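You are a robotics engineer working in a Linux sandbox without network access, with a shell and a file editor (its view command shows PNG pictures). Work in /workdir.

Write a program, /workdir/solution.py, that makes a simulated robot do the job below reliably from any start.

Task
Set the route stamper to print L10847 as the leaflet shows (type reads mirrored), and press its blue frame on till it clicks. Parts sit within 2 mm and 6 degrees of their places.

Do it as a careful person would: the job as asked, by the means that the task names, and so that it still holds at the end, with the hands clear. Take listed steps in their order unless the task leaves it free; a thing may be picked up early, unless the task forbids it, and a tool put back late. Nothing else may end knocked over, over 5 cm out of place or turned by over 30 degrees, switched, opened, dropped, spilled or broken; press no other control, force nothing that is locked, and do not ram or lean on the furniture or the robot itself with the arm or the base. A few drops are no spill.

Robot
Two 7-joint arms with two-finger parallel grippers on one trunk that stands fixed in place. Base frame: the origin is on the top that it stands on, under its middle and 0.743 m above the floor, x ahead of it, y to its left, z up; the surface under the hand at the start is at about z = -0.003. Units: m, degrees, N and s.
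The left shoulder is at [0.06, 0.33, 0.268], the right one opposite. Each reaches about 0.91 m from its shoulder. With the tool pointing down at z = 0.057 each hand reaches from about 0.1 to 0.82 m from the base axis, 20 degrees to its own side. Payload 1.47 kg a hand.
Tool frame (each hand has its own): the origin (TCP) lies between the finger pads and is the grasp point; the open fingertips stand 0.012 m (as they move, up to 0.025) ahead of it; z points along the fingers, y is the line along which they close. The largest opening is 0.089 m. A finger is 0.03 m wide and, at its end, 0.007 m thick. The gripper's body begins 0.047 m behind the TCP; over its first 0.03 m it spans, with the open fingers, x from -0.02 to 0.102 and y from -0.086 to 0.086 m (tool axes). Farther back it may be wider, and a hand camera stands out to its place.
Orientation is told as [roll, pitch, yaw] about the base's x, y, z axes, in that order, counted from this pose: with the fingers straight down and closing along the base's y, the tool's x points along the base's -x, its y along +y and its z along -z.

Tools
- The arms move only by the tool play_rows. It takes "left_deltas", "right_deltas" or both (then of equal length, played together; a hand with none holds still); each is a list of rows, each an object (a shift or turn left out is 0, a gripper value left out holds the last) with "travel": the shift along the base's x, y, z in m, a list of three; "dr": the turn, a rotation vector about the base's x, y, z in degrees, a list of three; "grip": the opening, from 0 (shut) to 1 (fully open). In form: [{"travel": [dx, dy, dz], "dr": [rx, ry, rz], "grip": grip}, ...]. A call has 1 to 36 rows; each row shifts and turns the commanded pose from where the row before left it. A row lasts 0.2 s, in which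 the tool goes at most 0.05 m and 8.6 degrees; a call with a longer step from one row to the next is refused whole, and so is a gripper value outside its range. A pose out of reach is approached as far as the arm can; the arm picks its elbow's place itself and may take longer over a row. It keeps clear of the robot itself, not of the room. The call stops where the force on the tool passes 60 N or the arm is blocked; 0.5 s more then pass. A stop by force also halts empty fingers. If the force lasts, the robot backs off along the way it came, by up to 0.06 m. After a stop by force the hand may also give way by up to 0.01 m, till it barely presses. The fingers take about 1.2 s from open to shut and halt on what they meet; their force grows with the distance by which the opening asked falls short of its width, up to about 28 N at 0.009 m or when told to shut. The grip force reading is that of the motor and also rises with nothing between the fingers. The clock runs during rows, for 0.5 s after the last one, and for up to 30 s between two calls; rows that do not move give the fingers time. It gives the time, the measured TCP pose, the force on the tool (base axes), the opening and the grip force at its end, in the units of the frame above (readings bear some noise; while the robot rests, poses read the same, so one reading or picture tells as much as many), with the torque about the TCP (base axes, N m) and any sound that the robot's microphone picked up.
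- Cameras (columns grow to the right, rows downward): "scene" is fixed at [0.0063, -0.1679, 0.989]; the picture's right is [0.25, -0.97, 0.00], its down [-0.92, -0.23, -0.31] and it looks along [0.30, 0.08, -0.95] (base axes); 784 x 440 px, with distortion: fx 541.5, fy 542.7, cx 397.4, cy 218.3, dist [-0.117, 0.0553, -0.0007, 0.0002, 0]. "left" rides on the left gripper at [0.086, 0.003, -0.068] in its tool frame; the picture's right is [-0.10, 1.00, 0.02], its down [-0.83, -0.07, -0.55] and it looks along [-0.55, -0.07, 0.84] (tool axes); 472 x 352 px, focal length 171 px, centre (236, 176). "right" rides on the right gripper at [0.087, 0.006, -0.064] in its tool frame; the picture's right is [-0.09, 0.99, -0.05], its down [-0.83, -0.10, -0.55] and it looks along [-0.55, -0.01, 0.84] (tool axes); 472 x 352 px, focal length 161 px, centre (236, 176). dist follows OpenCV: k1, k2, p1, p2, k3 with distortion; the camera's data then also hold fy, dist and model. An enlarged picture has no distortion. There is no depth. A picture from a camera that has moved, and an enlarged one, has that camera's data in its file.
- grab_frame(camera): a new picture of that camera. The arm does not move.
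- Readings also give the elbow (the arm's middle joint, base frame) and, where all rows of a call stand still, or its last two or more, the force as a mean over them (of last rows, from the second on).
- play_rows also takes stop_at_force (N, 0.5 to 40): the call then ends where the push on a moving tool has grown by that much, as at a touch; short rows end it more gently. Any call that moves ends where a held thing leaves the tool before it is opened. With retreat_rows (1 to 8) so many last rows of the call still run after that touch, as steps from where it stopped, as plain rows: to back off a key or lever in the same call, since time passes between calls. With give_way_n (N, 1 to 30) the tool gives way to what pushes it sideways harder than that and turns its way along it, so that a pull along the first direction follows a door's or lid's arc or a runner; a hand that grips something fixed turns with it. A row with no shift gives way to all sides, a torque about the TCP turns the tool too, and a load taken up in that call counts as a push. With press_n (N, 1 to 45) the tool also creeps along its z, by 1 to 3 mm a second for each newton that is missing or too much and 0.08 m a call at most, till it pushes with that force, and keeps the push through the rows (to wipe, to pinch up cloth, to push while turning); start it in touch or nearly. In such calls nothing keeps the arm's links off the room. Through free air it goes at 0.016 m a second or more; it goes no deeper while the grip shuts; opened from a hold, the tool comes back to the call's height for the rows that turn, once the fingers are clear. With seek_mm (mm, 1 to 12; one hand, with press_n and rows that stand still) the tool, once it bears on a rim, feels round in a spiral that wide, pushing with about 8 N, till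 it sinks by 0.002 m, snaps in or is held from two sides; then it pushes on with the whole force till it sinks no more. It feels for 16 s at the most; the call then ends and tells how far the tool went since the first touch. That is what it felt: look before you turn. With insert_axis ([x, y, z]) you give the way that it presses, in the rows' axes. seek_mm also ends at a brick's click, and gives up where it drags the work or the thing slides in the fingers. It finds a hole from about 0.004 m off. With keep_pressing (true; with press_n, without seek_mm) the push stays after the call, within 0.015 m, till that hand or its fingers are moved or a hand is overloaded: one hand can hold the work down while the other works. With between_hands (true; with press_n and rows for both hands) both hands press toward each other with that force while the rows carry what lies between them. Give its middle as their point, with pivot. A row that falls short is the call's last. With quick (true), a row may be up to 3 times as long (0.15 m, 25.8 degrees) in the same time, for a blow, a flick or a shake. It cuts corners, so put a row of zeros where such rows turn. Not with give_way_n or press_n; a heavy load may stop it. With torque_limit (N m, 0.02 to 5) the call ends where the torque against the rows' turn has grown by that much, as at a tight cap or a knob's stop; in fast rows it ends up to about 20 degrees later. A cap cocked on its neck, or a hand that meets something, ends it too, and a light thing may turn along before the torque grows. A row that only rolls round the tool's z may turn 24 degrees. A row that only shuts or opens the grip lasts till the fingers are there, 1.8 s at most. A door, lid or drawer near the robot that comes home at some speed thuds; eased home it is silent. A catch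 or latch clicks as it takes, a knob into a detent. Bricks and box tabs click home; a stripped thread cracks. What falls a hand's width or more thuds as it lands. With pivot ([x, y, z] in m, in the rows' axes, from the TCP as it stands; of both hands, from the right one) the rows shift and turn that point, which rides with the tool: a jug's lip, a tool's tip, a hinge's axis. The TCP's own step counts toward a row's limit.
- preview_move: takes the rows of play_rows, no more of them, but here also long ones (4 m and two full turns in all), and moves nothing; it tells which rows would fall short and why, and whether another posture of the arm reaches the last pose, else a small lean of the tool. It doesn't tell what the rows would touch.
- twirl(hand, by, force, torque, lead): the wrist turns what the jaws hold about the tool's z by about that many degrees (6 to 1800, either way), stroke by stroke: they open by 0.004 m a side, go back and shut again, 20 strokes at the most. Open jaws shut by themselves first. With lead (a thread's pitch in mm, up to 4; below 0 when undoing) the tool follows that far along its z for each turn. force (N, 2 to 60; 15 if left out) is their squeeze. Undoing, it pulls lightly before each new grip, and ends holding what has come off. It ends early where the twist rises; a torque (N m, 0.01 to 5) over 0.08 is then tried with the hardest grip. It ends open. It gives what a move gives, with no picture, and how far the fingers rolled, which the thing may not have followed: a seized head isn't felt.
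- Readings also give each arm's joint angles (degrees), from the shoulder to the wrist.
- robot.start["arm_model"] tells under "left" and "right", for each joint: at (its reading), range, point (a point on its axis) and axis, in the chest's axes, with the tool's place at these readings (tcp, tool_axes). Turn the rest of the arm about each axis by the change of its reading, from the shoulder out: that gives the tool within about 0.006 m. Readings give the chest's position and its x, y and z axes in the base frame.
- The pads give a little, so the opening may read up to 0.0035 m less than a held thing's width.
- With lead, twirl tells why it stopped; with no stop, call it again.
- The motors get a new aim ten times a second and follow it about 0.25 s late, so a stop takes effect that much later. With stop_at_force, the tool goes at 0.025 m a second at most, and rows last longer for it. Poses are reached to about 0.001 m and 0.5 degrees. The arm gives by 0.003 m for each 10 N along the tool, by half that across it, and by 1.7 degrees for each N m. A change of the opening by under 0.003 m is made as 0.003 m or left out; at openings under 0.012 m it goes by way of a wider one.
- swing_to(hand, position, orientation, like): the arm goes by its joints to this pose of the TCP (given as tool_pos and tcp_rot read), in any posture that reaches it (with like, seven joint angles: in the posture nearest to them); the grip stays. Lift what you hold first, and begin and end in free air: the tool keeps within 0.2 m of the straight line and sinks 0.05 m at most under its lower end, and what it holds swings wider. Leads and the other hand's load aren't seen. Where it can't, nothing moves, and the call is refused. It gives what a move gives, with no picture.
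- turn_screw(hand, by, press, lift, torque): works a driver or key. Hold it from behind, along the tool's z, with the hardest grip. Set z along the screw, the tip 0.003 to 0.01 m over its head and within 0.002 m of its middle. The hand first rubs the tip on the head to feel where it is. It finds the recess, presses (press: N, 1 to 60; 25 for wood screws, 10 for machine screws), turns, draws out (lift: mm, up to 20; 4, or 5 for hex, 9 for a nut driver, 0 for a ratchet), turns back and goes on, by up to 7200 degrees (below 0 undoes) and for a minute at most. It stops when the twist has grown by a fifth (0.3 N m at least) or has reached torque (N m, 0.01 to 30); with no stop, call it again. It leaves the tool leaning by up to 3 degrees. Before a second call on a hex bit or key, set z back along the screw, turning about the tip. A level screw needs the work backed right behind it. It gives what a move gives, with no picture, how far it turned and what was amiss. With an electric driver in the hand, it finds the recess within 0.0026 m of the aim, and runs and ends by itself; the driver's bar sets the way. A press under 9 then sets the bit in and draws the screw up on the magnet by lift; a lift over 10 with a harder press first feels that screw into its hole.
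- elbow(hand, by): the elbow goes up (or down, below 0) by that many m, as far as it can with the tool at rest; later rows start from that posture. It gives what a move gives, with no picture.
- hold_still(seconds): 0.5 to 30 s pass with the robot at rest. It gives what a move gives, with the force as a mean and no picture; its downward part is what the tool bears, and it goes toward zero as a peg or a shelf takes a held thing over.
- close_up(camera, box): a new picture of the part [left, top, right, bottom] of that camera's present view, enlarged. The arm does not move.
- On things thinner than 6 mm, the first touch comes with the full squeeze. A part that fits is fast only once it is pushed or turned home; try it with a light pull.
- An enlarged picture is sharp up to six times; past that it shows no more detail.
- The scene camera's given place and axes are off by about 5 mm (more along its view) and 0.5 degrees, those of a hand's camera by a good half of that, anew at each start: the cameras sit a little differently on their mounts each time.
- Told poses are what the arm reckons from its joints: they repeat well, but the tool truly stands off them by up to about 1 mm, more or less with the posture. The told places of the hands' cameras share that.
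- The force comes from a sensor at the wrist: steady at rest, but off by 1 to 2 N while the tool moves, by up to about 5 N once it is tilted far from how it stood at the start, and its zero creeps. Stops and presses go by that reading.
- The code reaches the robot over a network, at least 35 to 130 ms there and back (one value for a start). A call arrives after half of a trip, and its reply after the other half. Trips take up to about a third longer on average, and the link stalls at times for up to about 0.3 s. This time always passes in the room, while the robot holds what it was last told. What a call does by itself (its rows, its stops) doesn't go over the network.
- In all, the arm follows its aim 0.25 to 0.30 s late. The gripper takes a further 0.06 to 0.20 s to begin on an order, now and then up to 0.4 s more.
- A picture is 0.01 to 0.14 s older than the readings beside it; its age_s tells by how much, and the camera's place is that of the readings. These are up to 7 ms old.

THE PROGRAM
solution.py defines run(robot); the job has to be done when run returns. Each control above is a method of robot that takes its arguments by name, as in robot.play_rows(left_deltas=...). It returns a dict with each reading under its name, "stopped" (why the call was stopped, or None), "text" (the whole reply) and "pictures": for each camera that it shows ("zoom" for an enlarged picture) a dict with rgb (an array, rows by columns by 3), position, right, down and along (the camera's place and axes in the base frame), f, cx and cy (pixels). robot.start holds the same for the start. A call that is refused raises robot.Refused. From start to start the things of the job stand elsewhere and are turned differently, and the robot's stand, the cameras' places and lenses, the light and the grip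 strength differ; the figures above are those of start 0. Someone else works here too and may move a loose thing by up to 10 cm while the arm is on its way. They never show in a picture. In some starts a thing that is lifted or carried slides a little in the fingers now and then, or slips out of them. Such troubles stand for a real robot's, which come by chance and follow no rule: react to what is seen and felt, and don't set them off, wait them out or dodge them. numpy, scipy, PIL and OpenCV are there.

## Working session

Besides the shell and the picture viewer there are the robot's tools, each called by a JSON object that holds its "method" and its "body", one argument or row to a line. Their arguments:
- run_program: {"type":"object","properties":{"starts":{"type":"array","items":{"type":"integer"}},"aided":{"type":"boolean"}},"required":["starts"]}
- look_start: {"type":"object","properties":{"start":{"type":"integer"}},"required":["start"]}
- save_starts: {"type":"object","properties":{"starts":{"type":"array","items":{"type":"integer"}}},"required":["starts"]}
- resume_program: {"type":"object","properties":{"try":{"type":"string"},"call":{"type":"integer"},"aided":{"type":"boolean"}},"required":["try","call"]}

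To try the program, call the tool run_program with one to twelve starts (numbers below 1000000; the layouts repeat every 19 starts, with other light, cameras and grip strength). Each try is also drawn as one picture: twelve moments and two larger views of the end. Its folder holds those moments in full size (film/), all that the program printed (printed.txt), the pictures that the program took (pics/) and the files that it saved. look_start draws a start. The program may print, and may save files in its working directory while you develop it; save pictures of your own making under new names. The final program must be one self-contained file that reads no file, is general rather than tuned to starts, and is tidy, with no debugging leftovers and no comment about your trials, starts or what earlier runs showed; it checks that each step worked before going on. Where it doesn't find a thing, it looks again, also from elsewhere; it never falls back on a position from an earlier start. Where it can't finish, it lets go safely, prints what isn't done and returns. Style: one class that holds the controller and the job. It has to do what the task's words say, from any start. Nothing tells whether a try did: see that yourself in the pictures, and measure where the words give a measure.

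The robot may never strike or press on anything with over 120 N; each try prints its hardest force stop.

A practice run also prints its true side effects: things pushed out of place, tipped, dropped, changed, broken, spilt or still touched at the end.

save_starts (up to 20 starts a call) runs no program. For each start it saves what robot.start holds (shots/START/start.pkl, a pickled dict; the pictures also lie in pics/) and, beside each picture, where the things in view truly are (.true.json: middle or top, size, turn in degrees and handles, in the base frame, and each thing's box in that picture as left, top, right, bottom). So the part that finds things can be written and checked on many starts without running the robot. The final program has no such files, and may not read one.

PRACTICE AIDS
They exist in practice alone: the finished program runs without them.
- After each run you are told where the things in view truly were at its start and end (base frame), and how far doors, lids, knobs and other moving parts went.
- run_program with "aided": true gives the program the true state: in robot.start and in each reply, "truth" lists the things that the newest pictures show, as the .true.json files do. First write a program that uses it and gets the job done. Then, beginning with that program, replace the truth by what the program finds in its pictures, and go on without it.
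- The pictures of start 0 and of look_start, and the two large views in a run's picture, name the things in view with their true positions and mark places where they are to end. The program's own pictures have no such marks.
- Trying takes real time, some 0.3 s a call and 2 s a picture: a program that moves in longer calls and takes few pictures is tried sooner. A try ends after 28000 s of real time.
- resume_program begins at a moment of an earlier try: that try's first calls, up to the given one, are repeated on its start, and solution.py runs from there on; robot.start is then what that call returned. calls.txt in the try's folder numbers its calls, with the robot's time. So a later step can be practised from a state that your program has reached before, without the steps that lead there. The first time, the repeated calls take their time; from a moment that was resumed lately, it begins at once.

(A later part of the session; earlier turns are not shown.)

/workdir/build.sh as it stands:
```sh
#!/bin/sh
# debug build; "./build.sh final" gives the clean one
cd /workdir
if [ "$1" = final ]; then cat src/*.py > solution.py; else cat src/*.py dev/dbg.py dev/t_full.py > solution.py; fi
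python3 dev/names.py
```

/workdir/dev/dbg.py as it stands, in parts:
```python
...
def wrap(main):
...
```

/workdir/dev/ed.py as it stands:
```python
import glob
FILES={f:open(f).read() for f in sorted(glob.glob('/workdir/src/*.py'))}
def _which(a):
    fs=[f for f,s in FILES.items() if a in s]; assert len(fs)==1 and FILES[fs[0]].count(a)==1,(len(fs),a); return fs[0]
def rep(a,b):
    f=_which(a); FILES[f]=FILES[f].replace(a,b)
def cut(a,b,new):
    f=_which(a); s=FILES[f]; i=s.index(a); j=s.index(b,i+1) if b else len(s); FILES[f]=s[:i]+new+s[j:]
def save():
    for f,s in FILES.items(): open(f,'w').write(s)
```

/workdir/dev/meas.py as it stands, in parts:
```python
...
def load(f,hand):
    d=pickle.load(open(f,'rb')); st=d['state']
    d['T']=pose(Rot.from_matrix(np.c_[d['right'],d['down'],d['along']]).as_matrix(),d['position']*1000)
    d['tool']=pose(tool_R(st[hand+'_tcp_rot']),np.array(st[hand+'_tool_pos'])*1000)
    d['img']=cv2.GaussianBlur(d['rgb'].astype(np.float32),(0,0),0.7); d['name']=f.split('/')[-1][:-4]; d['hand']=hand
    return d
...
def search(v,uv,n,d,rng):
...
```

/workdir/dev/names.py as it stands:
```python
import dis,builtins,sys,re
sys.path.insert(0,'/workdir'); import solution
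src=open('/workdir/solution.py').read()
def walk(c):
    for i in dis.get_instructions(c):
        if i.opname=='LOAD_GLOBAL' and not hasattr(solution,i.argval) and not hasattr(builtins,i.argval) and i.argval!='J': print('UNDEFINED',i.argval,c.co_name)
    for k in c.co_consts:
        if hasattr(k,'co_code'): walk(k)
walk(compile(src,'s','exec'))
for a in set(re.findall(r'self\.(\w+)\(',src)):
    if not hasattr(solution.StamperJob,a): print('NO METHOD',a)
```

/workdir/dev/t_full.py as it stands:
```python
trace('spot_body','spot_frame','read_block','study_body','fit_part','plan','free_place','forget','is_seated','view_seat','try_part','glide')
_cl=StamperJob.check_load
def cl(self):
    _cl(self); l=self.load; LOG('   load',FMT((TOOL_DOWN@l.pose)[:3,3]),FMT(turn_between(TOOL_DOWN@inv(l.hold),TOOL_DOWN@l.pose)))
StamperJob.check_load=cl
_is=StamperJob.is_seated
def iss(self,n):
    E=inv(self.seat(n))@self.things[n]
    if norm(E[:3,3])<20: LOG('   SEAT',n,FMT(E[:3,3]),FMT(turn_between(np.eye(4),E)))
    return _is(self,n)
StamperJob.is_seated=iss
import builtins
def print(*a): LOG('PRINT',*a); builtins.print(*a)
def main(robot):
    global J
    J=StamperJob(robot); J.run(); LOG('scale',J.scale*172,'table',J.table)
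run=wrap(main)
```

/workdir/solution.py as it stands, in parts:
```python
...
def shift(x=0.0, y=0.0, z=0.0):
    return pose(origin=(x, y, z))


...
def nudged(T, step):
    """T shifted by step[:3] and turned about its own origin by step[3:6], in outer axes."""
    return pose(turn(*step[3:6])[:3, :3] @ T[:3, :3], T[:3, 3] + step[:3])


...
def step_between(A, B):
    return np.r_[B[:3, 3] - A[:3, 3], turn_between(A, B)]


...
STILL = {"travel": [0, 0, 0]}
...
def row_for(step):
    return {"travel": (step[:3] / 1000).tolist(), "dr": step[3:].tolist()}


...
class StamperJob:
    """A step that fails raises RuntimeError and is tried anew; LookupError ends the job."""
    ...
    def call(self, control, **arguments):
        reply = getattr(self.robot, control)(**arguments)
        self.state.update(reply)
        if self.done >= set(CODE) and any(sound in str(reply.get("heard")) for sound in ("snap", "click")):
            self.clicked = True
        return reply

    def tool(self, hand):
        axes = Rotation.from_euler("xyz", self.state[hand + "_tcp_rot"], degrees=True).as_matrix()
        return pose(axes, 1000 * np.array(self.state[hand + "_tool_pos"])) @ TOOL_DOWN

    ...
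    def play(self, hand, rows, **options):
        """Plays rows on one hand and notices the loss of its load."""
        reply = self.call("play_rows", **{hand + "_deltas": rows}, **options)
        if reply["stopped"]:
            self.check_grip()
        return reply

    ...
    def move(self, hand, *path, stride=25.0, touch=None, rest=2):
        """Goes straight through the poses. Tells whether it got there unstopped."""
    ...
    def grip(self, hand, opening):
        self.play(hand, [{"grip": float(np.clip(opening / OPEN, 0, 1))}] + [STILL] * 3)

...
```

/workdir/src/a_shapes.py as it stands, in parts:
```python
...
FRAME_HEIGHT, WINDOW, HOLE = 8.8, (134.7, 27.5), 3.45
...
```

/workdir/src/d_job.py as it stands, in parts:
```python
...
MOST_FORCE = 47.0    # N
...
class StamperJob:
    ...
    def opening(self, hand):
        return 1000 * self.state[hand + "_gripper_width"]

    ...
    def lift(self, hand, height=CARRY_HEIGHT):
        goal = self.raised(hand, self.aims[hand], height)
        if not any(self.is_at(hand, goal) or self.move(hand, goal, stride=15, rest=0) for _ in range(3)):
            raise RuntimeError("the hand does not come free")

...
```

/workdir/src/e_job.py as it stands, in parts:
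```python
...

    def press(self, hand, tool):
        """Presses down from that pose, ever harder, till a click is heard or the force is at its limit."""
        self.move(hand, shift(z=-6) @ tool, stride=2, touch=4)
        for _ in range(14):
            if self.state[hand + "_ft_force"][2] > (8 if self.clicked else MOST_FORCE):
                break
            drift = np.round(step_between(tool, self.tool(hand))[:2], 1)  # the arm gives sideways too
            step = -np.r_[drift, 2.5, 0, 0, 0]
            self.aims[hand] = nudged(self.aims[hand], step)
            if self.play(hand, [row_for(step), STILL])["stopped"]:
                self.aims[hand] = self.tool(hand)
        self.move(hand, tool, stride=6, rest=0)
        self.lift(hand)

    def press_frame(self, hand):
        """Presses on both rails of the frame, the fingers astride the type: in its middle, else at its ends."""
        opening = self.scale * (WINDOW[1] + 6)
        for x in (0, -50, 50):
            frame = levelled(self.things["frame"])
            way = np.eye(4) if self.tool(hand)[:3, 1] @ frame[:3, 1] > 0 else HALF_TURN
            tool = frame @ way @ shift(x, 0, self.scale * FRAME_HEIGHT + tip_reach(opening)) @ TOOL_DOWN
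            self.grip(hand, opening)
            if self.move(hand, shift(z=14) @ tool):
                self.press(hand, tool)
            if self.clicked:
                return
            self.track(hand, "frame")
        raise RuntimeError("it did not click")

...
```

View /tmp/a.png

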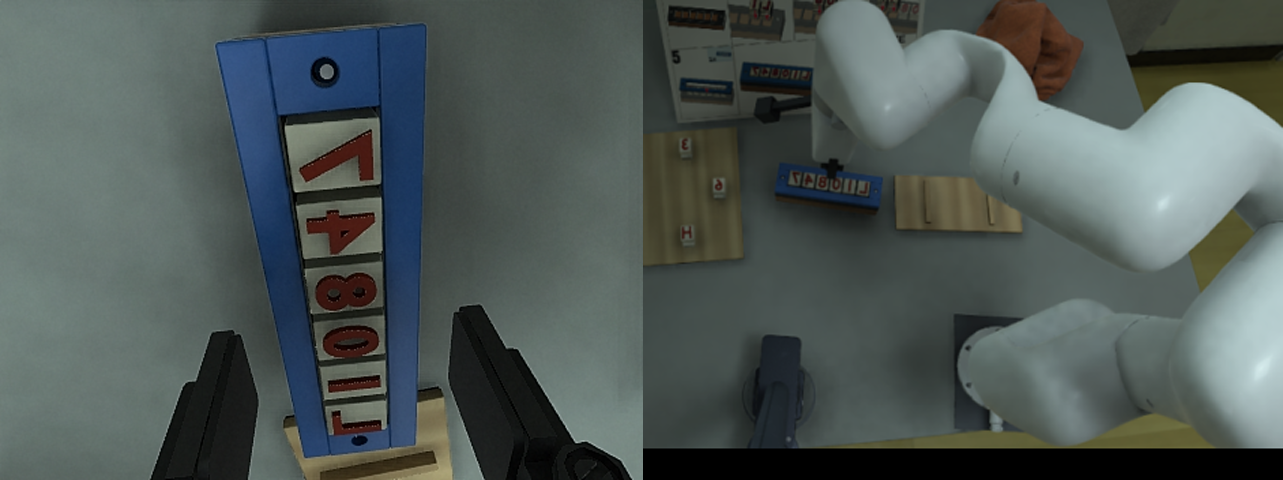

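{"method": "run_program", "body": {
  "starts": [760010,760011,760012,760013,760014,760015,760016,760017,760018]
}}

```text
start 760010: the program ran to its end; ended at 275 s after 307 calls; force stops 0; side effects: none; picture: runs/046_start760010/film.png
truly, at the start (base frame, m): route stamper body middle [0.305, -0.079, 0.019], turned 93.0 degrees; figure four type block middle [0.337, 0.13, 0.019], turned 65.0 degrees; figure zero type block middle [0.378, 0.22, 0.019], turned 22.0 degrees; figure seven type block middle [0.243, 0.048, 0.011], turned 27.0 degrees; figure one type block middle [0.293, 0.1, 0.019], turned -71.0 degrees; letter l type block middle [0.336, 0.211, 0.019], turned 27.0 degrees; figure eight type block middle [0.424, 0.037, 0.011], turned 89.0 degrees; blue locking frame middle [0.357, -0.36, 0.018], turned -83.0 degrees; figure three type block middle [0.415, 0.154, 0.019], turned -83.0 degrees; route stamper leaflet middle [0.615, -0.027, 0.129], turned -76.0 degrees; figure six type block middle [0.356, 0.091, 0.019], turned -86.0 degrees; type board middle [0.349, 0.146, 0.0], turned -83.0 degrees; letter h type block middle [0.282, 0.137, 0.019], turned -83.0 degrees; frame rest middle [0.357, -0.36, 0.004], turned -83.0 degrees
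truly, at the end (base frame, m): route stamper body middle [0.305, -0.08, 0.019], turned 93.0 degrees; figure four type block middle [0.303, -0.047, 0.035], turned -87.0 degrees; figure zero type block middle [0.306, -0.091, 0.035], turned 93.0 degrees; figure seven type block middle [0.302, -0.025, 0.035], turned -87.0 degrees; figure one type block middle [0.307, -0.114, 0.035], turned 93.0 degrees; letter l type block middle [0.308, -0.136, 0.035], turned -87.0 degrees; figure eight type block middle [0.305, -0.069, 0.035], turned -87.0 degrees; blue locking frame middle [0.305, -0.08, 0.039], turned 93.0 degrees; figure six type block middle [0.356, 0.091, 0.019], turned -86.0 degrees; letter h type block middle [0.282, 0.137, 0.019], turned -83.0 degrees; type board middle [0.349, 0.146, 0.0], turned -83.0 degrees; figure three type block middle [0.415, 0.154, 0.019], turned -83.0 degrees; route stamper leaflet middle [0.615, -0.027, 0.129], turned -76.0 degrees; frame rest middle [0.357, -0.36, 0.004], turned -83.0 degrees
The stamper is set to print L10847 and its frame has clicked on.

start 760011: the program ran to its end; ended at 362 s after 393 calls; force stops 0; side effects: none; picture: runs/046_start760011/film.png
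truly, at the start (base frame, m): route stamper body middle [0.356, -0.125, 0.024], turned 42.0 degrees; figure four type block middle [0.242, 0.137, 0.024], turned -164.0 degrees; figure zero type block middle [0.342, 0.13, 0.024], turned -160.0 degrees; figure seven type block middle [0.373, 0.156, 0.024], turned 19.0 degrees; figure one type block middle [0.458, 0.058, 0.024], turned -16.0 degrees; letter l type block middle [0.261, 0.186, 0.024], turned 25.0 degrees; figure eight type block middle [0.459, 0.235, 0.01], turned 71.0 degrees; blue locking frame middle [0.337, -0.354, 0.021], turned -99.0 degrees; route stamper leaflet middle [0.589, -0.048, 0.132], turned -89.0 degrees; figure three type block middle [0.42, 0.122, 0.024], turned -88.0 degrees; type board middle [0.348, 0.12, 0.004], turned -88.0 degrees; figure six type block middle [0.349, 0.066, 0.024], turned -91.0 degrees; letter h type block middle [0.275, 0.118, 0.024], turned -88.0 degrees; frame rest middle [0.337, -0.354, 0.008], turned -99.0 degrees
truly, at the end (base frame, m): route stamper body middle [0.356, -0.125, 0.024], turned 42.0 degrees; figure four type block middle [0.382, -0.102, 0.041], turned -138.0 degrees; figure zero type block middle [0.348, -0.133, 0.041], turned -138.0 degrees; figure seven type block middle [0.4, -0.086, 0.041], turned -138.0 degrees; figure one type block middle [0.33, -0.149, 0.041], turned -137.0 degrees; letter l type block middle [0.313, -0.165, 0.041], turned -138.0 degrees; figure eight type block middle [0.365, -0.117, 0.041], turned -138.0 degrees; blue locking frame middle [0.356, -0.125, 0.045], turned -138.0 degrees; figure six type block middle [0.349, 0.066, 0.024], turned -91.0 degrees; route stamper leaflet middle [0.589, -0.048,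 0.132], turned -89.0 degrees; frame rest middle [0.337, -0.354, 0.008], turned -99.0 degrees; figure three type block middle [0.42, 0.122, 0.024], turned -88.0 degrees; letter h type block middle [0.275, 0.118, 0.024], turned -88.0 degrees; type board middle [0.348, 0.12, 0.004], turned -88.0 degrees
The stamper is set to print L10847 and its frame has clicked on.

start 760012: the program ran to its end; ended at 335 s after 365 calls; force stops 0; side effects: none; picture: runs/046_start760012/film.png
truly, at the start (base frame, m): route stamper body middle [0.286, -0.088, 0.021], turned 2.0 degrees; figure four type block middle [0.286, 0.034, 0.022], turned 160.0 degrees; figure zero type block middle [0.25, -0.008, 0.018], turned -6.0 degrees; figure seven type block middle [0.356, 0.089, 0.022], turned 85.0 degrees; figure one type block middle [0.325, 0.146, 0.022], turned -20.0 degrees; letter l type block middle [0.433, 0.16, 0.022], turned -66.0 degrees; figure eight type block middle [0.27, 0.145, 0.022], turned 91.0 degrees; blue locking frame middle [0.245, -0.386, 0.019], turned -108.0 degrees; route stamper leaflet middle [0.557, -0.136, 0.13], turned -97.0 degrees; figure three type block middle [0.407, 0.088, 0.022], turned -93.0 degrees; type board middle [0.334, 0.091, 0.002], turned -93.0 degrees; figure six type block middle [0.331, 0.038, 0.022], turned -96.0 degrees; letter h type block middle [0.26, 0.095, 0.022], turned -93.0 degrees; frame rest middle [0.245, -0.386, 0.006], turned -108.0 degrees
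truly, at the end (base frame, m): route stamper body middle [0.286, -0.088, 0.021], turned 2.0 degrees; figure four type block middle [0.321, -0.086, 0.038], turned -178.0 degrees; figure zero type block middle [0.275, -0.088, 0.038], turned 2.0 degrees; figure seven type block middle [0.344, -0.085, 0.038], turned -177.0 degrees; figure one type block middle [0.252, -0.089, 0.038], turned 2.0 degrees; letter l type block middle [0.228, -0.09, 0.038], turned -178.0 degrees; figure eight type block middle [0.298, -0.087, 0.038], turned -178.0 degrees; blue locking frame middle [0.286, -0.088, 0.042], turned -178.0 degrees; figure six type block middle [0.331, 0.038, 0.022], turned -96.0 degrees; letter h type block middle [0.26, 0.095, 0.022], turned -93.0 degrees; type board middle [0.334, 0.091, 0.002], turned -93.0 degrees; figure three type block middle [0.407, 0.088, 0.022], turned -93.0 degrees; route stamper leaflet middle [0.557, -0.136, 0.13], turned -97.0 degrees; frame rest middle [0.245, -0.386, 0.006], turned -108.0 degrees
Setback with block L: it is not where it was seen.
The stamper is set to print L10847 and its frame has clicked on.

start 760013: the program ran to its end; ended at 335 s after 372 calls; force stops 0; side effects: none; picture: runs/046_start760013/film.png
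truly, at the start (base frame, m): route stamper body middle [0.262, 0.014, 0.013], turned -123.0 degrees; figure four type block middle [0.267, 0.379, 0.013], turned 36.0 degrees; figure zero type block middle [0.366, 0.29, 0.013], turned 179.0 degrees; figure seven type block middle [0.437, 0.347, 0.013], turned -91.0 degrees; figure one type block middle [0.258, 0.224, 0.013], turned 180.0 degrees; letter l type block middle [0.418, 0.202, 0.013], turned -70.0 degrees; figure eight type block middle [0.342, 0.165, 0.005], turned 83.0 degrees; blue locking frame middle [0.202, -0.192, 0.007], turned -61.0 degrees; route stamper leaflet middle [0.569, 0.096, 0.123], turned -97.0 degrees; letter h type block middle [0.288, 0.302, 0.013], turned -100.0 degrees; figure three type block middle [0.435, 0.276, 0.013], turned -100.0 degrees; type board middle [0.362, 0.289, -0.005], turned -100.0 degrees; figure six type block middle [0.352, 0.233, 0.013], turned -103.0 degrees; frame rest middle [0.228, -0.198, -0.001], turned -117.0 degrees
truly, at the end (base frame, m): route stamper body middle [0.262, 0.013, 0.013], turned -123.0 degrees; figure four type block middle [0.28, 0.04, 0.028], turned -124.0 degrees; figure zero type block middle [0.256, 0.004, 0.028], turned -124.0 degrees; figure seven type block middle [0.292, 0.057, 0.028], turned -123.0 degrees; figure one type block middle [0.245, -0.014, 0.028], turned -124.0 degrees; letter l type block middle [0.233, -0.032, 0.028], turned -123.0 degrees; figure eight type block middle [0.268, 0.022, 0.028], turned -123.0 degrees; blue locking frame middle [0.262, 0.013, 0.032], turned -123.0 degrees; frame rest middle [0.228, -0.198, -0.001], turned -117.0 degrees; figure six type block middle [0.352, 0.233, 0.013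], turned -103.0 degrees; route stamper leaflet middle [0.569, 0.096, 0.123], turned -97.0 degrees; letter h type block middle [0.288, 0.302, 0.013], turned -100.0 degrees; type board middle [0.362, 0.289, -0.005], turned -100.0 degrees; figure three type block middle [0.435, 0.276, 0.013], turned -100.0 degrees
Setback with block L: it slipped out of the fingers.
The stamper is set to print L10847 and its frame has clicked on.

start 760014: the program ran to its end; ended at 355 s after 403 calls; force stops 0; side effects: none; picture: runs/046_start760014/film.png
truly, at the start (base frame, m): route stamper body middle [0.305, -0.09, 0.018], turned -3.0 degrees; figure four type block middle [0.234, 0.17, 0.015], turned 60.0 degrees; figure zero type block middle [0.361, 0.176, 0.019], turned 47.0 degrees; figure seven type block middle [0.411, 0.015, 0.019], turned -69.0 degrees; figure one type block middle [0.435, 0.176, 0.019], turned -154.0 degrees; letter l type block middle [0.297, 0.029, 0.019], turned 85.0 degrees; figure eight type block middle [0.26, 0.063, 0.019], turned -56.0 degrees; blue locking frame middle [0.232, -0.359, 0.016], turned -115.0 degrees; route stamper leaflet middle [0.562, -0.201, 0.127], turned -99.0 degrees; figure six type block middle [0.352, 0.041, 0.019], turned -95.0 degrees; figure three type block middle [0.424, 0.098, 0.019], turned -92.0 degrees; letter h type block middle [0.284, 0.103, 0.019], turned -92.0 degrees; type board middle [0.354, 0.101, -0.001], turned -92.0 degrees; frame rest middle [0.232, -0.359, 0.003], turned -115.0 degrees
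truly, at the end (base frame, m): route stamper body middle [0.306, -0.089, 0.018], turned -3.0 degrees; figure four type block middle [0.271, -0.088, 0.036], turned -3.0 degrees; figure zero type block middle [0.317, -0.09, 0.036], turned -3.0 degrees; figure seven type block middle [0.248, -0.086, 0.036], turned -3.0 degrees; figure one type block middle [0.341, -0.092, 0.036], turned -2.0 degrees; letter l type block middle [0.364, -0.092, 0.036], turned -3.0 degrees; figure eight type block middle [0.294, -0.089, 0.036], turned -3.0 degrees; blue locking frame middle [0.306, -0.089, 0.039], turned 177.0 degrees; figure six type block middle [0.352, 0.041, 0.019], turned -95.0 degrees; letter h type block middle [0.284, 0.103, 0.019], turned -92.0 degrees; type board middle [0.354, 0.101, -0.001], turned -92.0 degrees; figure three type block middle [0.424, 0.098, 0.019], turned -92.0 degrees; route stamper leaflet middle [0.562, -0.201, 0.127], turned -99.0 degrees; frame rest middle [0.232, -0.359, 0.003], turned -115.0 degrees
Setback with block 1: it is not where it was seen.
Setback with block 0: it slipped out of the fingers.
The stamper is set to print L10847 and its frame has clicked on.

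start 760015: the program ran to its end; ended at 277 s after 311 calls; force stops 0; side effects: none; picture: runs/046_start760015/film.png
truly, at the start (base frame, m): route stamper body middle [0.235, -0.123, 0.015], turned -121.0 degrees; figure four type block middle [0.129, -0.031, 0.008], turned -81.0 degrees; figure zero type block middle [0.25, 0.002, 0.016], turned 81.0 degrees; figure seven type block middle [0.269, 0.114, 0.016], turned 148.0 degrees; figure one type block middle [0.195, 0.139, 0.016], turned 124.0 degrees; letter l type block middle [0.238, 0.068, 0.016], turned -149.0 degrees; figure eight type block middle [0.367, 0.144, 0.008], turned 41.0 degrees; blue locking frame middle [0.239, -0.36, 0.014], turned 135.0 degrees; route stamper leaflet middle [0.495, -0.116, 0.125], turned -87.0 degrees; figure three type block middle [0.315, 0.095, 0.016], turned -79.0 degrees; type board middle [0.249, 0.082, -0.004], turned -79.0 degrees; figure six type block middle [0.26, 0.025, 0.016], turned -82.0 degrees; frame rest middle [0.238, -0.349, 0.001], turned -81.0 degrees; letter h type block middle [0.183, 0.069, 0.016], turned -79.0 degrees
truly, at the end (base frame, m): route stamper body middle [0.236, -0.123, 0.015], turned -121.0 degrees; figure four type block middle [0.254, -0.094, 0.032], turned -122.0 degrees; figure zero type block middle [0.23, -0.133, 0.032], turned -121.0 degrees; figure seven type block middle [0.266, -0.075, 0.032], turned -122.0 degrees; figure one type block middle [0.218, -0.152, 0.032], turned -121.0 degrees; letter l type block middle [0.206, -0.171, 0.032], turned -121.0 degrees; figure eight type block middle [0.242, -0.113, 0.032], turned -121.0 degrees; blue locking frame middle [0.236, -0.123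, 0.036], turned -122.0 degrees; figure six type block middle [0.26, 0.025, 0.016], turned -82.0 degrees; letter h type block middle [0.183, 0.069, 0.016], turned -79.0 degrees; route stamper leaflet middle [0.495, -0.116, 0.125], turned -87.0 degrees; type board middle [0.249, 0.082, -0.004], turned -79.0 degrees; figure three type block middle [0.315, 0.095, 0.016], turned -79.0 degrees; frame rest middle [0.238, -0.349, 0.001], turned -81.0 degrees
The stamper is set to print L10847 and its frame has clicked on.

start 760016: the program ran to its end; ended at 292 s after 330 calls; force stops 0; side effects: none; picture: runs/046_start760016/film.png
truly, at the start (base frame, m): route stamper body middle [0.258, -0.041, 0.02], turned -77.0 degrees; figure four type block middle [0.261, 0.297, 0.021], turned 70.0 degrees; figure zero type block middle [0.199, 0.288, 0.021], turned -80.0 degrees; figure seven type block middle [0.254, 0.23, 0.021], turned 5.0 degrees; figure one type block middle [0.153, 0.212, 0.021], turned -163.0 degrees; letter l type block middle [0.34, 0.197, 0.021], turned 96.0 degrees; figure eight type block middle [0.366, 0.127, 0.012], turned -63.0 degrees; blue locking frame middle [0.342, -0.267, 0.014], turned -6.0 degrees; route stamper leaflet middle [0.55, 0.036, 0.129], turned -75.0 degrees; figure six type block middle [0.275, 0.154, 0.021], turned -76.0 degrees; figure three type block middle [0.33, 0.233, 0.021], turned -73.0 degrees; type board middle [0.257, 0.211, 0.0], turned -73.0 degrees; letter h type block middle [0.185, 0.189, 0.021], turned -73.0 degrees; frame rest middle [0.347, -0.248, 0.005], turned -76.0 degrees
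truly, at the end (base frame, m): route stamper body middle [0.257, -0.04, 0.02], turned -77.0 degrees; figure four type block middle [0.25, -0.006, 0.037], turned -78.0 degrees; figure zero type block middle [0.26, -0.052, 0.037], turned 103.0 degrees; figure seven type block middle [0.245, 0.018, 0.037], turned -78.0 degrees; figure one type block middle [0.265, -0.075, 0.037], turned 102.0 degrees; letter l type block middle [0.27, -0.098, 0.037], turned -78.0 degrees; figure eight type block middle [0.255, -0.029, 0.037], turned -77.0 degrees; blue locking frame middle [0.257, -0.04, 0.041], turned 103.0 degrees; figure six type block middle [0.275, 0.154, 0.021], turned -76.0 degrees; frame rest middle [0.347, -0.248, 0.005], turned -76.0 degrees; letter h type block middle [0.185, 0.189, 0.021], turned -73.0 degrees; type board middle [0.257, 0.211, 0.0], turned -73.0 degrees; route stamper leaflet middle [0.55, 0.036, 0.129], turned -75.0 degrees; figure three type block middle [0.33, 0.233, 0.021], turned -73.0 degrees
Setback with block L: it is not where it was seen.
The stamper is set to print L10847 and its frame has clicked on.

start 760017: the program ran to its end; ended at 398 s after 444 calls; force stops 1, the hardest at 60 N; side effects: none; picture: runs/046_start760017/film.png
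truly, at the start (base frame, m): route stamper body middle [0.334, -0.143, 0.019], turned 139.0 degrees; figure four type block middle [0.249, 0.219, 0.006], turned 106.0 degrees; figure zero type block middle [0.293, 0.032, 0.019], turned 92.0 degrees; figure seven type block middle [0.341, 0.214, 0.011], turned 58.0 degrees; figure one type block middle [0.349, 0.097, 0.019], turned 138.0 degrees; letter l type block middle [0.234, 0.063, 0.016], turned 71.0 degrees; figure eight type block middle [0.231, 0.142, 0.006], turned 132.0 degrees; blue locking frame middle [0.256, -0.331, 0.013], turned 171.0 degrees; route stamper leaflet middle [0.581, -0.168, 0.128], turned -99.0 degrees; letter h type block middle [0.289, 0.105, 0.019], turned -98.0 degrees; figure three type block middle [0.425, 0.086, 0.019], turned -98.0 degrees; figure six type block middle [0.35, 0.042, 0.019], turned -101.0 degrees; type board middle [0.357, 0.096, 0.0], turned -98.0 degrees; frame rest middle [0.253, -0.346, 0.004], turned -120.0 degrees
truly, at the end (base frame, m): route stamper body middle [0.335, -0.143, 0.019], turned 139.0 degrees; figure four type block middle [0.309, -0.121, 0.036], turned -41.0 degrees; figure zero type block middle [0.344, -0.151, 0.036], turned 139.0 degrees; figure seven type block middle [0.292, -0.106, 0.036], turned -41.0 degrees; figure one type block middle [0.361, -0.166, 0.036], turned 139.0 degrees; letter l type block middle [0.378, -0.181, 0.036], turned -41.0 degrees; figure eight type block middle [0.327, -0.135, 0.036], turned -41.0 degrees; blue locking frame middle [0.335, -0.143, 0.04], turned 139.0 degrees; figure six type block middle [0.35, 0.042, 0.019], turned -101.0 degrees; route stamper leaflet middle [0.581, -0.168, 0.128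], turned -99.0 degrees; frame rest middle [0.253, -0.346, 0.004], turned -120.0 degrees; figure three type block middle [0.425, 0.086, 0.019], turned -98.0 degrees; type board middle [0.357, 0.096, 0.0], turned -98.0 degrees; letter h type block middle [0.289, 0.105, 0.019], turned -98.0 degrees
Setback with block 8: it is not where it was seen.
The stamper is set to print L10847 and its frame has clicked on.

start 760018: the program ran to its end; ended at 319 s after 349 calls; force stops 0; side effects: none; picture: runs/046_start760018/film.png
truly, at the start (base frame, m): route stamper body middle [0.195, -0.007, 0.017], turned 168.0 degrees; figure four type block middle [0.281, 0.222, 0.018], turned -168.0 degrees; figure zero type block middle [0.2, 0.094, 0.018], turned 11.0 degrees; figure seven type block middle [0.151, 0.072, 0.018], turned 170.0 degrees; figure one type block middle [0.252, 0.142, 0.018], turned -56.0 degrees; letter l type block middle [0.33, 0.215, 0.018], turned -39.0 degrees; figure eight type block middle [0.189, 0.183, 0.018], turned 73.0 degrees; blue locking frame middle [0.223, -0.232, 0.016], turned -97.0 degrees; route stamper leaflet middle [0.494, -0.027, 0.129], turned -82.0 degrees; figure six type block middle [0.243, 0.09, 0.018], turned -88.0 degrees; figure three type block middle [0.308, 0.153, 0.018], turned -85.0 degrees; type board middle [0.237, 0.146, 0.0], turned -85.0 degrees; frame rest middle [0.223, -0.232, 0.004], turned -97.0 degrees; letter h type block middle [0.167, 0.14, 0.018], turned -85.0 degrees
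truly, at the end (base frame, m): route stamper body middle [0.199, -0.006, 0.017], turned 168.0 degrees; figure four type block middle [0.168, 0.001, 0.033], turned -12.0 degrees; figure zero type block middle [0.209, -0.008, 0.033], turned 168.0 degrees; figure seven type block middle [0.148, 0.005, 0.033], turned -12.0 degrees; figure one type block middle [0.229, -0.013, 0.033], turned 168.0 degrees; letter l type block middle [0.25, -0.017, 0.033], turned -12.0 degrees; figure eight type block middle [0.189, -0.003, 0.033], turned -12.0 degrees; blue locking frame middle [0.199, -0.006, 0.036], turned 168.0 degrees; figure six type block middle [0.243, 0.09, 0.018], turned -88.0 degrees; letter h type block middle [0.167, 0.14, 0.018], turned -85.0 degrees; type board middle [0.237, 0.146, 0.0], turned -85.0 degrees; figure three type block middle [0.308, 0.153, 0.018], turned -85.0 degrees; frame rest middle [0.223, -0.232, 0.004], turned -97.0 degrees; route stamper leaflet middle [0.494, -0.027, 0.129], turned -82.0 degrees
Setback with block 8: it is not where it was seen.
The stamper is set to print L10847 and its frame has clicked on.
```

```bash
cd /workdir; cp solution.py v/sol_045.py; grep -v "play_rows$\|preview_move$\|close_up$\|swing_to$\|grab_frame$\|hold_still$" runs/046_start760017/calls.txt | head; tail -24 runs/046_start760017/calls.txt | tr '\n' ';'; echo; for r in runs/04[56]_*; do echo -n "$(basename $r | cut -c14-):$(tac $r/calls.txt | awk '/play_rows/{n++;next}{print n;exit}') "; done; echo; ./build.sh
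```

```text
421 367.7 s close_up;422 367.8 s close_up;423 369.9 s play_rows;424 373.0 s play_rows;425 374.4 s hold_still;426 375.9 s play_rows;427 376.9 s play_rows;428 377.0 s close_up;429 379.1 s play_rows;430 380.4 s play_rows;431 382.8 s play_rows;432 383.8 s play_rows;433 384.8 s play_rows;434 385.8 s play_rows;435 387.6 s play_rows;436 389.2 s play_rows;437 390.1 s play_rows;438 391.1 s play_rows;439 392.0 s play_rows;440 393.0 s play_rows;441 393.9 s play_rows;442 395.4 s play_rows;443 396.3 s play_rows;444 398.3 s play_rows;
00:11 01:8 02:10 03:12 04:13 05:12 06:13 07:8 08:9 09:8 10:8 11:8 12:10 13:8 14:12 15:13 16:9 17:16 18:9 
```

{"method": "run_program", "body": {
  "starts": [760017],
  "aided": true
}}

```text
start 760017: the program ran to its end; ended at 383 s after 432 calls; force stops 0; side effects: none; picture: runs/047_start760017/film.png
truly, at the start (base frame, m): route stamper body middle [0.334, -0.143, 0.019], turned 139.0 degrees; figure four type block middle [0.249, 0.219, 0.006], turned 106.0 degrees; figure zero type block middle [0.293, 0.032, 0.019], turned 92.0 degrees; figure seven type block middle [0.341, 0.214, 0.011], turned 58.0 degrees; figure one type block middle [0.349, 0.097, 0.019], turned 138.0 degrees; letter l type block middle [0.234, 0.063, 0.016], turned 71.0 degrees; figure eight type block middle [0.231, 0.142, 0.006], turned 132.0 degrees; blue locking frame middle [0.256, -0.331, 0.013], turned 171.0 degrees; route stamper leaflet middle [0.581, -0.168, 0.128], turned -99.0 degrees; letter h type block middle [0.289, 0.105, 0.019], turned -98.0 degrees; figure three type block middle [0.425, 0.086, 0.019], turned -98.0 degrees; figure six type block middle [0.35, 0.042, 0.019], turned -101.0 degrees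; type board middle [0.357, 0.096, 0.0], turned -98.0 degrees; frame rest middle [0.253, -0.346, 0.004], turned -120.0 degrees
truly, at the end (base frame, m): route stamper body middle [0.336, -0.143, 0.019], turned 139.0 degrees; figure four type block middle [0.31, -0.12, 0.036], turned -41.0 degrees; figure zero type block middle [0.344, -0.151, 0.036], turned 139.0 degrees; figure seven type block middle [0.292, -0.105, 0.036], turned -41.0 degrees; figure one type block middle [0.361, -0.166, 0.036], turned 139.0 degrees; letter l type block middle [0.379, -0.181, 0.036], turned -41.0 degrees; figure eight type block middle [0.327, -0.135, 0.036], turned -41.0 degrees; blue locking frame middle [0.336, -0.143, 0.04], turned 139.0 degrees; figure six type block middle [0.35, 0.042, 0.019], turned -101.0 degrees; route stamper leaflet middle [0.581, -0.168, 0.128], turned -99.0 degrees; frame rest middle [0.253, -0.346, 0.004], turned -120.0 degrees; figure three type block middle [0.425, 0.086, 0.019], turned -98.0 degrees; type board middle [0.357, 0.096, 0.0], turned -98.0 degrees; letter h type block middle [0.289, 0.105, 0.019], turned -98.0 degrees
The stamper is set to print L10847 and its frame has clicked on.
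```

```bash
cd /workdir && grep "play_rows\|SEAT frame\|PRINT" runs/047_start760017/log.txt | tail -24 | sed 's/\[-\?[0-9]*, -\?[0-9]*, -\?[0-9]*, -\?[0-9]*, -\?[0-9]*, -\?[0-9]*, -\?[0-9]*\] //; s/play_rows //' | cut -c1-150; python3 - <<'E'
import glob,re
for f in sorted(glob.glob('/workdir/runs/0[34]*/log.txt')):
    L=open(f).read().split('\n'); i=[k for k,l in enumerate(L) if 'snap' in l]
    if i:
        F=[float(m.group(1)) for l in L[i[0]-4:i[0]+3] if (m:=re.search(r'F \[[^,]*, [^,]*, ([^\]]*)\]',l))]
        print(round(max(F)),end=' ')
E
```

```text
  [406] right 349.2 [0.2844, -0.227, 0.1028] [-0.2, 3.9, -100.2] F [-0.1, -0.3, -0.3] w 0.0533  
  [407] right 351.8 [0.2895, -0.2023, 0.1014] [-0.2, 14.1, -41.0] F [-0.4, -0.3, -0.1] w 0.0533  
  [410] right 354.8 [0.3857, -0.0914, 0.1008] [0.4, 14.2, -40.8] F [-0.4, -0.5, 0.0] w 0.0533  
  [413] right 356.9 [0.3376, -0.1459, 0.0817] [0.4, 14.2, -40.8] F [-0.1, -0.9, -0.2] w 0.0533  
  [414] right 359.9 [0.3383, -0.1464, 0.0621] [0.7, 14.3, -40.8] F [-0.2, -0.5, 3.0] w 0.0533  
  [415] right 361.7 [0.3376, -0.1467, 0.0608] [0.3, 13.9, -40.8] F [-0.2, -0.6, 0.4] w 0.0611  
  [416] right 362.8 [0.3383, -0.1469, 0.0875] [0.3, 14.1, -40.9] F [-0.1, -0.2, 0.4] w 0.0611  
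   SEAT frame [0.08, 0.81, 1.48] [-0.0, -0.01, 0.08]
  [418] right 364.9 [0.3382, -0.147, 0.0874] [0.2, 14.2, -40.9] F [-0.4, -0.1, 0.1] w 0.0344  
  [419] right 366.3 [0.3342, -0.1426, 0.0815] [0.0, 0.0, -41.0] F [0.0, -0.1, 0.3] w 0.0344  
  [420] right 368.5 [0.3345, -0.1433, 0.0701] [0.0, 0.0, -41.0] F [0.0, -0.6, 1.4] w 0.0344 stopped in row 8 (right hand): the force on the tool chang
  [421] right 369.5 [0.3354, -0.1419, 0.07] [0.0, 0.0, -41.0] F [-0.5, -1.3, 5.7] w 0.0344  
  [422] right 370.4 [0.3355, -0.1417, 0.0699] [0.1, 0.0, -41.0] F [-1.2, -1.4, 12.4] w 0.0344  
  [423] right 371.4 [0.3354, -0.1419, 0.0697] [0.2, 0.0, -40.9] F [-1.7, -0.9, 17.0] w 0.0347  
  [424] right 373.0 [0.3354, -0.1422, 0.0692] [0.1, 0.0, -40.9] F [-2.3, -0.4, 21.9] w 0.036  
  [425] right 374.6 [0.3353, -0.1423, 0.0679] [0.4, -0.1, -41.0] F [-2.2, -2.1, 26.0] w 0.0412  
  [426] right 375.5 [0.3354, -0.1421, 0.0694] [0.4, -0.2, -41.0] F [-3.3, -2.0, 33.3] w 0.0332  
  [427] right 377.0 [0.3354, -0.1417, 0.0692] [0.1, -0.1, -40.9] F [-0.7, -0.8, 3.6] w 0.0313 stopped in row 2 (right hand): the held thing left the t
  [428] right 377.9 [0.3358, -0.1418, 0.0688] [0.3, -0.1, -40.9] F [0.3, 0.4, 7.2] w 0.0344  
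  [429] right 378.9 [0.3356, -0.142, 0.0687] [0.4, -0.1, -40.9] F [0.7, -0.6, 11.7] w 0.0347  
  [430] right 379.7 [0.3353, -0.1423, 0.0689] [0.2, -0.1, -40.9] F [0.6, -0.1, 3.8] w 0.0341  
  [431] right 380.6 [0.3341, -0.143, 0.0868] [0.2, -0.2, -40.9] F [-0.1, -0.3, 0.1] w 0.0341  
PRINT The stamper is set to print L10847 and its frame has clicked on.
  [432] right 382.6 [0.3345, -0.1433, 0.1796] [0.2, -0.2, -41.0] F [-0.1, -0.3, 0.2] w 0.0341  
44 18 14 34 9 14 9 35 14 21 31 9 14 39 23 15 13 10 11 18 22 11 28 34 10 11 28 8 27 32 13 21 10 9 10 22 10 9 31 10 9 8 21 12 32 31 35 38 36 9 38 24 27 22 40 0 29 9 10 32 30 21 28 29 2 12 33 
```

```bash
cd /workdir && python3 - <<'E'
import glob,re,pickle
for f in sorted(glob.glob('/workdir/runs/0[234]*/log.txt')):
    L=open(f).read().split('\n'); i=[k for k,l in enumerate(L) if 'snap' in l]
    if i:
        R=[(float(m.group(1)),float(m.group(2))*1000,'S'*('stopped' in l)+'!'*('snap' in l)) for l in L[i[0]-6:i[0]+2] if (m:=re.search(r'F \[[^,]*, [^,]*, ([^\]]*)\] w (\S+)',l))]
        if max(R)[0]>31: print(f[14:-8],*[f'{a:.0f}/{b:.1f}{c}' for a,b,c in R])
s,log=pickle.load(open('runs/047_start760017/rec.pkl','rb'))
for n,k,o in log[419:430]: print(o['clock'],o['right_gripper_width'],o['right_grasp_force'],o['right_ft_force'],o.get('heard'),(o['stopped'] or '')[:200],[l for l in o['text'].split('\n') if l.startswith(('hardest','stops'))])
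E
```

```text
021_start2 5/32.3 13/32.8 17/33.2 21/36.7 29/30.0 32/30.4! 0/32.3S
026_start17 5/34.5 12/34.8 17/34.8 24/29.3 28/31.6 32/32.0! 3/33.5S
027_start28 12/32.6 16/33.3 22/39.1 26/29.9 29/29.9 34/30.9 37/31.3! 2/32.0S
029_start18 12/31.9 16/31.9 19/34.1 24/29.9 29/30.4 34/30.8 35/35.2! 0/30.8S
029_start20 4/36.3 12/36.3 17/31.4 24/33.3 28/33.7 32/34.0 27/47.4! 0/35.5S
029_start36 6/34.3 13/34.7 16/36.0 23/31.5 28/31.5 35/32.5 38/32.9! 3/33.6S
030_start100 18/34.6 24/28.9 32/31.5 35/31.9 38/32.3 44/33.1! 0/32.3S
030_start103 4/35.2 10/35.2 14/35.5 21/36.0 22/41.7 31/33.7 34/33.7! 0/35.5S
031_start108 6/31.9 10/31.9 14/32.5 21/32.8 24/31.9 28/32.5 35/30.0! 3/32.5S
033_start101 14/31.6 20/30.5 23/28.0 27/28.3 33/28.8 36/29.1 39/29.7! -0/30.5S
034_start118 7/31.3 10/31.7 15/31.7 22/33.1 26/31.3 30/31.7 34/30.2! 0/31.7S
034_start126 12/35.6 14/35.3 20/31.1 18/47.5 31/26.5 32/32.0! 3/34.7S
036_start190017 6/34.4 12/34.7 16/35.3 19/29.5 22/34.0 29/38.3 32/33.1! 2/34.4S
037_start190007 5/34.8 10/34.8 15/35.2 23/29.3 26/32.8 30/33.2 35/34.1! 0/34.1S
037_start190025 15/32.1 17/29.1 20/32.7 24/33.9 29/39.9 38/31.5! 2/28.8S
038_start190007 6/34.8 13/34.8 17/36.1 22/36.3 26/31.7 34/32.3 36/32.3! 0/34.1S
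039_start380002 12/33.3 17/33.3 21/30.4 27/30.0 33/30.0 38/30.8! 0/32.9S
039_start380013 1/31.9S 6/31.9 16/32.3 21/32.7 25/35.3 34/30.0 40/30.4! 1/31.9S
040_start570003 5/33.1 11/33.5 15/34.1 19/34.5 25/35.2 29/35.6 32/39.3! 2/32.4S
047_start760017 12/34.4 17/34.7 22/36.0 26/41.2 33/33.2 4/31.3S! 7/34.4
368.5 0.0344 0.0 [0.0, -0.6, 1.4] None stopped in row 8 (right hand): the force on the tool changed by as much as was asked; the commanded pose now lies on the row's line, as far along as the tool got []
369.5 0.0344 0.4 [-0.5, -1.3, 5.7] None  []
370.4 0.0344 1.0 [-1.2, -1.4, 12.4] None  []
371.4 0.0347 1.8 [-1.7, -0.9, 17.0] None  []
373.0 0.036 5.6 [-2.3, -0.4, 21.9] None  []
374.6 0.0412 6.5 [-2.2, -2.1, 26.0] None  []
375.5 0.0332 5.0 [-3.3, -2.0, 33.3] None  []
377.0 0.0313 0.6 [-0.7, -0.8, 3.6] snap stopped in row 2 (right hand): the held thing left the tool; the commanded pose is now the measured one []
377.9 0.0344 0.6 [0.3, 0.4, 7.2] None  []
378.9 0.0347 2.7 [0.7, -0.6, 11.7] None  []
379.7 0.0341 0.2 [0.6, -0.1, 3.8] None  []
```

```bash
cd /workdir; grep -l "press_n" runs/*/solution.py | head -3; cat > dev/t_press.py <<'E'

def main(robot):
    J=StamperJob(robot); h='right'
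    def show(o): print(o['clock'],o[h+'_tool_pos'],o[h+'_gripper_width'],o[h+'_grasp_force'],o[h+'_ft_force'],o.get('heard'),(o['stopped'] or '')[30:70])
    for n in (12,24,30,36,45):
        o=J.call('play_rows',right_deltas=[STILL]*3,press_n=n); show(o)
        if o.get('heard'): break
run=wrap(main)
E
cat src/*.py dev/dbg.py dev/t_press.py > solution.py; sed -n '418,421p' runs/047_start760017/calls.txt
```

```text
runs/008_start3/solution.py
runs/009_start3/solution.py
runs/010_start3/solution.py
418 364.9 s play_rows
419 366.3 s play_rows
420 368.5 s play_rows
421 369.5 s play_rows
```

{"method": "resume_program", "body": {
  "try": "047_start760017",
  "call": 420,
  "aided": true
}}

```text
start 760017: the program ran to its end; ended at 376 s after 6 calls; force stops 0; side effects: stamp type is still touched; stamp frame is still touched; picture: runs/048_start760017/film.png
truly, at the start (base frame, m): route stamper body middle [0.334, -0.143, 0.019], turned 139.0 degrees; figure four type block middle [0.249, 0.219, 0.006], turned 106.0 degrees; figure zero type block middle [0.293, 0.032, 0.019], turned 92.0 degrees; figure seven type block middle [0.341, 0.214, 0.011], turned 58.0 degrees; figure one type block middle [0.349, 0.097, 0.019], turned 138.0 degrees; letter l type block middle [0.234, 0.063, 0.016], turned 71.0 degrees; figure eight type block middle [0.231, 0.142, 0.006], turned 132.0 degrees; blue locking frame middle [0.256, -0.331, 0.013], turned 171.0 degrees; route stamper leaflet middle [0.581, -0.168, 0.128], turned -99.0 degrees; letter h type block middle [0.289, 0.105, 0.019], turned -98.0 degrees; figure three type block middle [0.425, 0.086, 0.019], turned -98.0 degrees; figure six type block middle [0.35, 0.042,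 0.019], turned -101.0 degrees; type board middle [0.357, 0.096, 0.0], turned -98.0 degrees; frame rest middle [0.253, -0.346, 0.004], turned -120.0 degrees
truly, at the end (base frame, m): route stamper body middle [0.343, -0.136, 0.019], turned 139.0 degrees; figure four type block middle [0.317, -0.114, 0.036], turned -41.0 degrees; figure zero type block middle [0.351, -0.144, 0.036], turned 139.0 degrees; figure seven type block middle [0.3, -0.098, 0.036], turned -41.0 degrees; figure one type block middle [0.369, -0.159, 0.036], turned 139.0 degrees; letter l type block middle [0.386, -0.174, 0.036], turned -41.0 degrees; figure eight type block middle [0.334, -0.129, 0.036], turned -41.0 degrees; blue locking frame middle [0.343, -0.136, 0.04], turned 139.0 degrees; figure six type block middle [0.35, 0.042, 0.019], turned -101.0 degrees; route stamper leaflet middle [0.581, -0.168, 0.128], turned -99.0 degrees; frame rest middle [0.253, -0.346, 0.004], turned -120.0 degrees; type board middle [0.357, 0.096, 0.0], turned -98.0 degrees; figure three type block middle [0.425, 0.086, 0.019], turned -98.0 degrees; letter h type block middle [0.289, 0.105, 0.019], turned -98.0 degrees
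370.2 [0.3362, -0.1418, 0.0699] 0.0344 0.7 [-0.9, -1.5, 12.7] None 
372.2 [0.3383, -0.1403, 0.0699] 0.0316 0.0 [-2.6, -3.4, 23.1] None 
373.9 [0.3397, -0.1387, 0.0692] 0.0347 4.9 [-2.3, -1.9, 28.4] None 
375.6 [0.3405, -0.1382, 0.0679] 0.0363 1.7 [-1.7, -2.6, 32.3] snap
```

```bash
cd /workdir && cat > dev/t_press.py <<'E'

def main(robot):
    J=StamperJob(robot); h='right'; top=shift(z=2)@J.tool(h); s=1.027
    def show(o): return f"{o[h+'_ft_force'][2]:.0f}/{1000*o[h+'_gripper_width']:.1f}"+'!'*bool(o.get('heard'))+'S'*bool(o['stopped'])
    for w,size in ((27.5,2.5),(33.5,2.5),(27.5,2.5),(29.5,2.5),(33.5,6),(27.5,6),(33.5,20)):
        J.move(h,top); J.grip(h,38); J.grip(h,w*s); out=[]
        J.move(h,shift(z=-6)@top,stride=2,touch=4)
        for _ in range(int(27/size)):
            if J.state[h+'_ft_force'][2]>47: break
            step=-np.r_[np.round(step_between(top,J.tool(h))[:2],1),size,0,0,0]; n=int(size/2.5+.7)
            J.aims[h]=nudged(J.aims[h],step); o=J.play(h,[row_for(step/n)]*n+[STILL]); out.append(show(o))
            if o['stopped']: J.aims[h]=J.tool(h)
        print(w,size,*out,step_between(top,J.tool(h))[:2].round(1))
    J.move(h,shift(z=40)@top)
run=wrap(main)
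E
cat src/*.py dev/dbg.py dev/t_press.py > solution.py
```

```text
(no output)
```

{"method": "resume_program", "body": {
  "try": "047_start760017",
  "call": 420,
  "aided": true
}}

```text
start 760017: the program ran to its end; ended at 475 s after 80 calls; force stops 0; side effects: the hand isn't clear of stamp type; picture: runs/049_start760017/film.png
truly, at the start (base frame, m): route stamper body middle [0.334, -0.143, 0.019], turned 139.0 degrees; figure four type block middle [0.249, 0.219, 0.006], turned 106.0 degrees; figure zero type block middle [0.293, 0.032, 0.019], turned 92.0 degrees; figure seven type block middle [0.341, 0.214, 0.011], turned 58.0 degrees; figure one type block middle [0.349, 0.097, 0.019], turned 138.0 degrees; letter l type block middle [0.234, 0.063, 0.016], turned 71.0 degrees; figure eight type block middle [0.231, 0.142, 0.006], turned 132.0 degrees; blue locking frame middle [0.256, -0.331, 0.013], turned 171.0 degrees; route stamper leaflet middle [0.581, -0.168, 0.128], turned -99.0 degrees; letter h type block middle [0.289, 0.105, 0.019], turned -98.0 degrees; figure three type block middle [0.425, 0.086, 0.019], turned -98.0 degrees; figure six type block middle [0.35, 0.042, 0.019], turned -101.0 degrees; type board middle [0.357, 0.096, 0.0], turned -98.0 degrees; frame rest middle [0.253, -0.346, 0.004], turned -120.0 degrees
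truly, at the end (base frame, m): route stamper body middle [0.336, -0.143, 0.019], turned 139.0 degrees; figure four type block middle [0.31, -0.12, 0.036], turned -41.0 degrees; figure zero type block middle [0.344, -0.15, 0.036], turned 139.0 degrees; figure seven type block middle [0.293, -0.105, 0.036], turned -41.0 degrees; figure one type block middle [0.362, -0.165, 0.036], turned 139.0 degrees; letter l type block middle [0.38, -0.181, 0.036], turned -41.0 degrees; figure eight type block middle [0.327, -0.135, 0.036], turned -41.0 degrees; blue locking frame middle [0.336, -0.143, 0.04], turned 139.0 degrees; figure six type block middle [0.35, 0.042, 0.019], turned -101.0 degrees; frame rest middle [0.253, -0.346, 0.004], turned -120.0 degrees; route stamper leaflet middle [0.581, -0.168, 0.128], turned -99.0 degrees; type board middle [0.357, 0.096, 0.0], turned -98.0 degrees; figure three type block middle [0.425, 0.086, 0.019], turned -98.0 degrees; letter h type block middle [0.289, 0.105, 0.019], turned -98.0 degrees
27.5 2.5 5/28.5 12/28.5 17/28.8 26/26.4 27/26.7 32/29.1 33/27.3! 39/29.1 3/28.5S 6/28.8 [0.4 0.2]
33.5 2.5 5/34.4 12/34.7 16/35.3 23/34.1 1/34.1S 10/34.7 15/35.3 20/36.0 4/36.0S 8/34.7 [1.1 1.1]
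27.5 2.5 5/28.5 12/28.8 17/28.8 21/26.4 25/26.4 31/26.4 34/26.4 41/26.4 44/26.4 52/27.3 [1.3 0.5]
29.5 2.5 5/30.1 12/30.4 16/30.7 21/31.3 5/30.4S 12/30.7 18/31.3 15/41.5 25/27.9 33/28.5 [1.1 0.5]
33.5 6 14/35.3 25/38.1 3/32.9S 16/34.1 [1.8 1.3]
27.5 6 14/27.9 28/28.8 40/27.3 56/27.3 [2.7 1.6]
33.5 20 45/37.5 [7.9 5. ]
```

```bash
cd /workdir && python3 - <<'E'
exec(open('/workdir/dev/ed.py').read())
cut('''    def press(self, hand, tool):''','''    def press_frame(''','''    def press(self, hand, tool):
        """Presses down from that pose, ever harder, till a click is heard or the force is at its limit."""
        self.move(hand, shift(z=-6) @ tool, stride=2, touch=4)
        self.grip(hand, self.scale * WINDOW[1])  # the push would spread fingers that stand wider
        for _ in range(14):
            force = self.state[hand + "_ft_force"][2]
            off = np.round(step_between(tool, self.tool(hand)), 1)  # the arm gives sideways too
            if force > (8 if self.clicked else MOST_FORCE) or off[2] < -8:
                break
            step = -np.r_[off[:2], 5.0 if force < MOST_FORCE - 10 else 2.0, 0, 0, 0]
            self.aims[hand] = nudged(self.aims[hand], step)
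            if self.play(hand, [row_for(step / 2)] * 2 + [STILL])["stopped"]:
                self.aims[hand] = self.tool(hand)
        self.move(hand, self.tool(hand), stride=6, rest=0)
        self.grip(hand, self.opening(hand) + 7)
        self.lift(hand)

''')
save()
E
./build.sh; awk 'length>120' src/*.py
```

```text
(no output)
```

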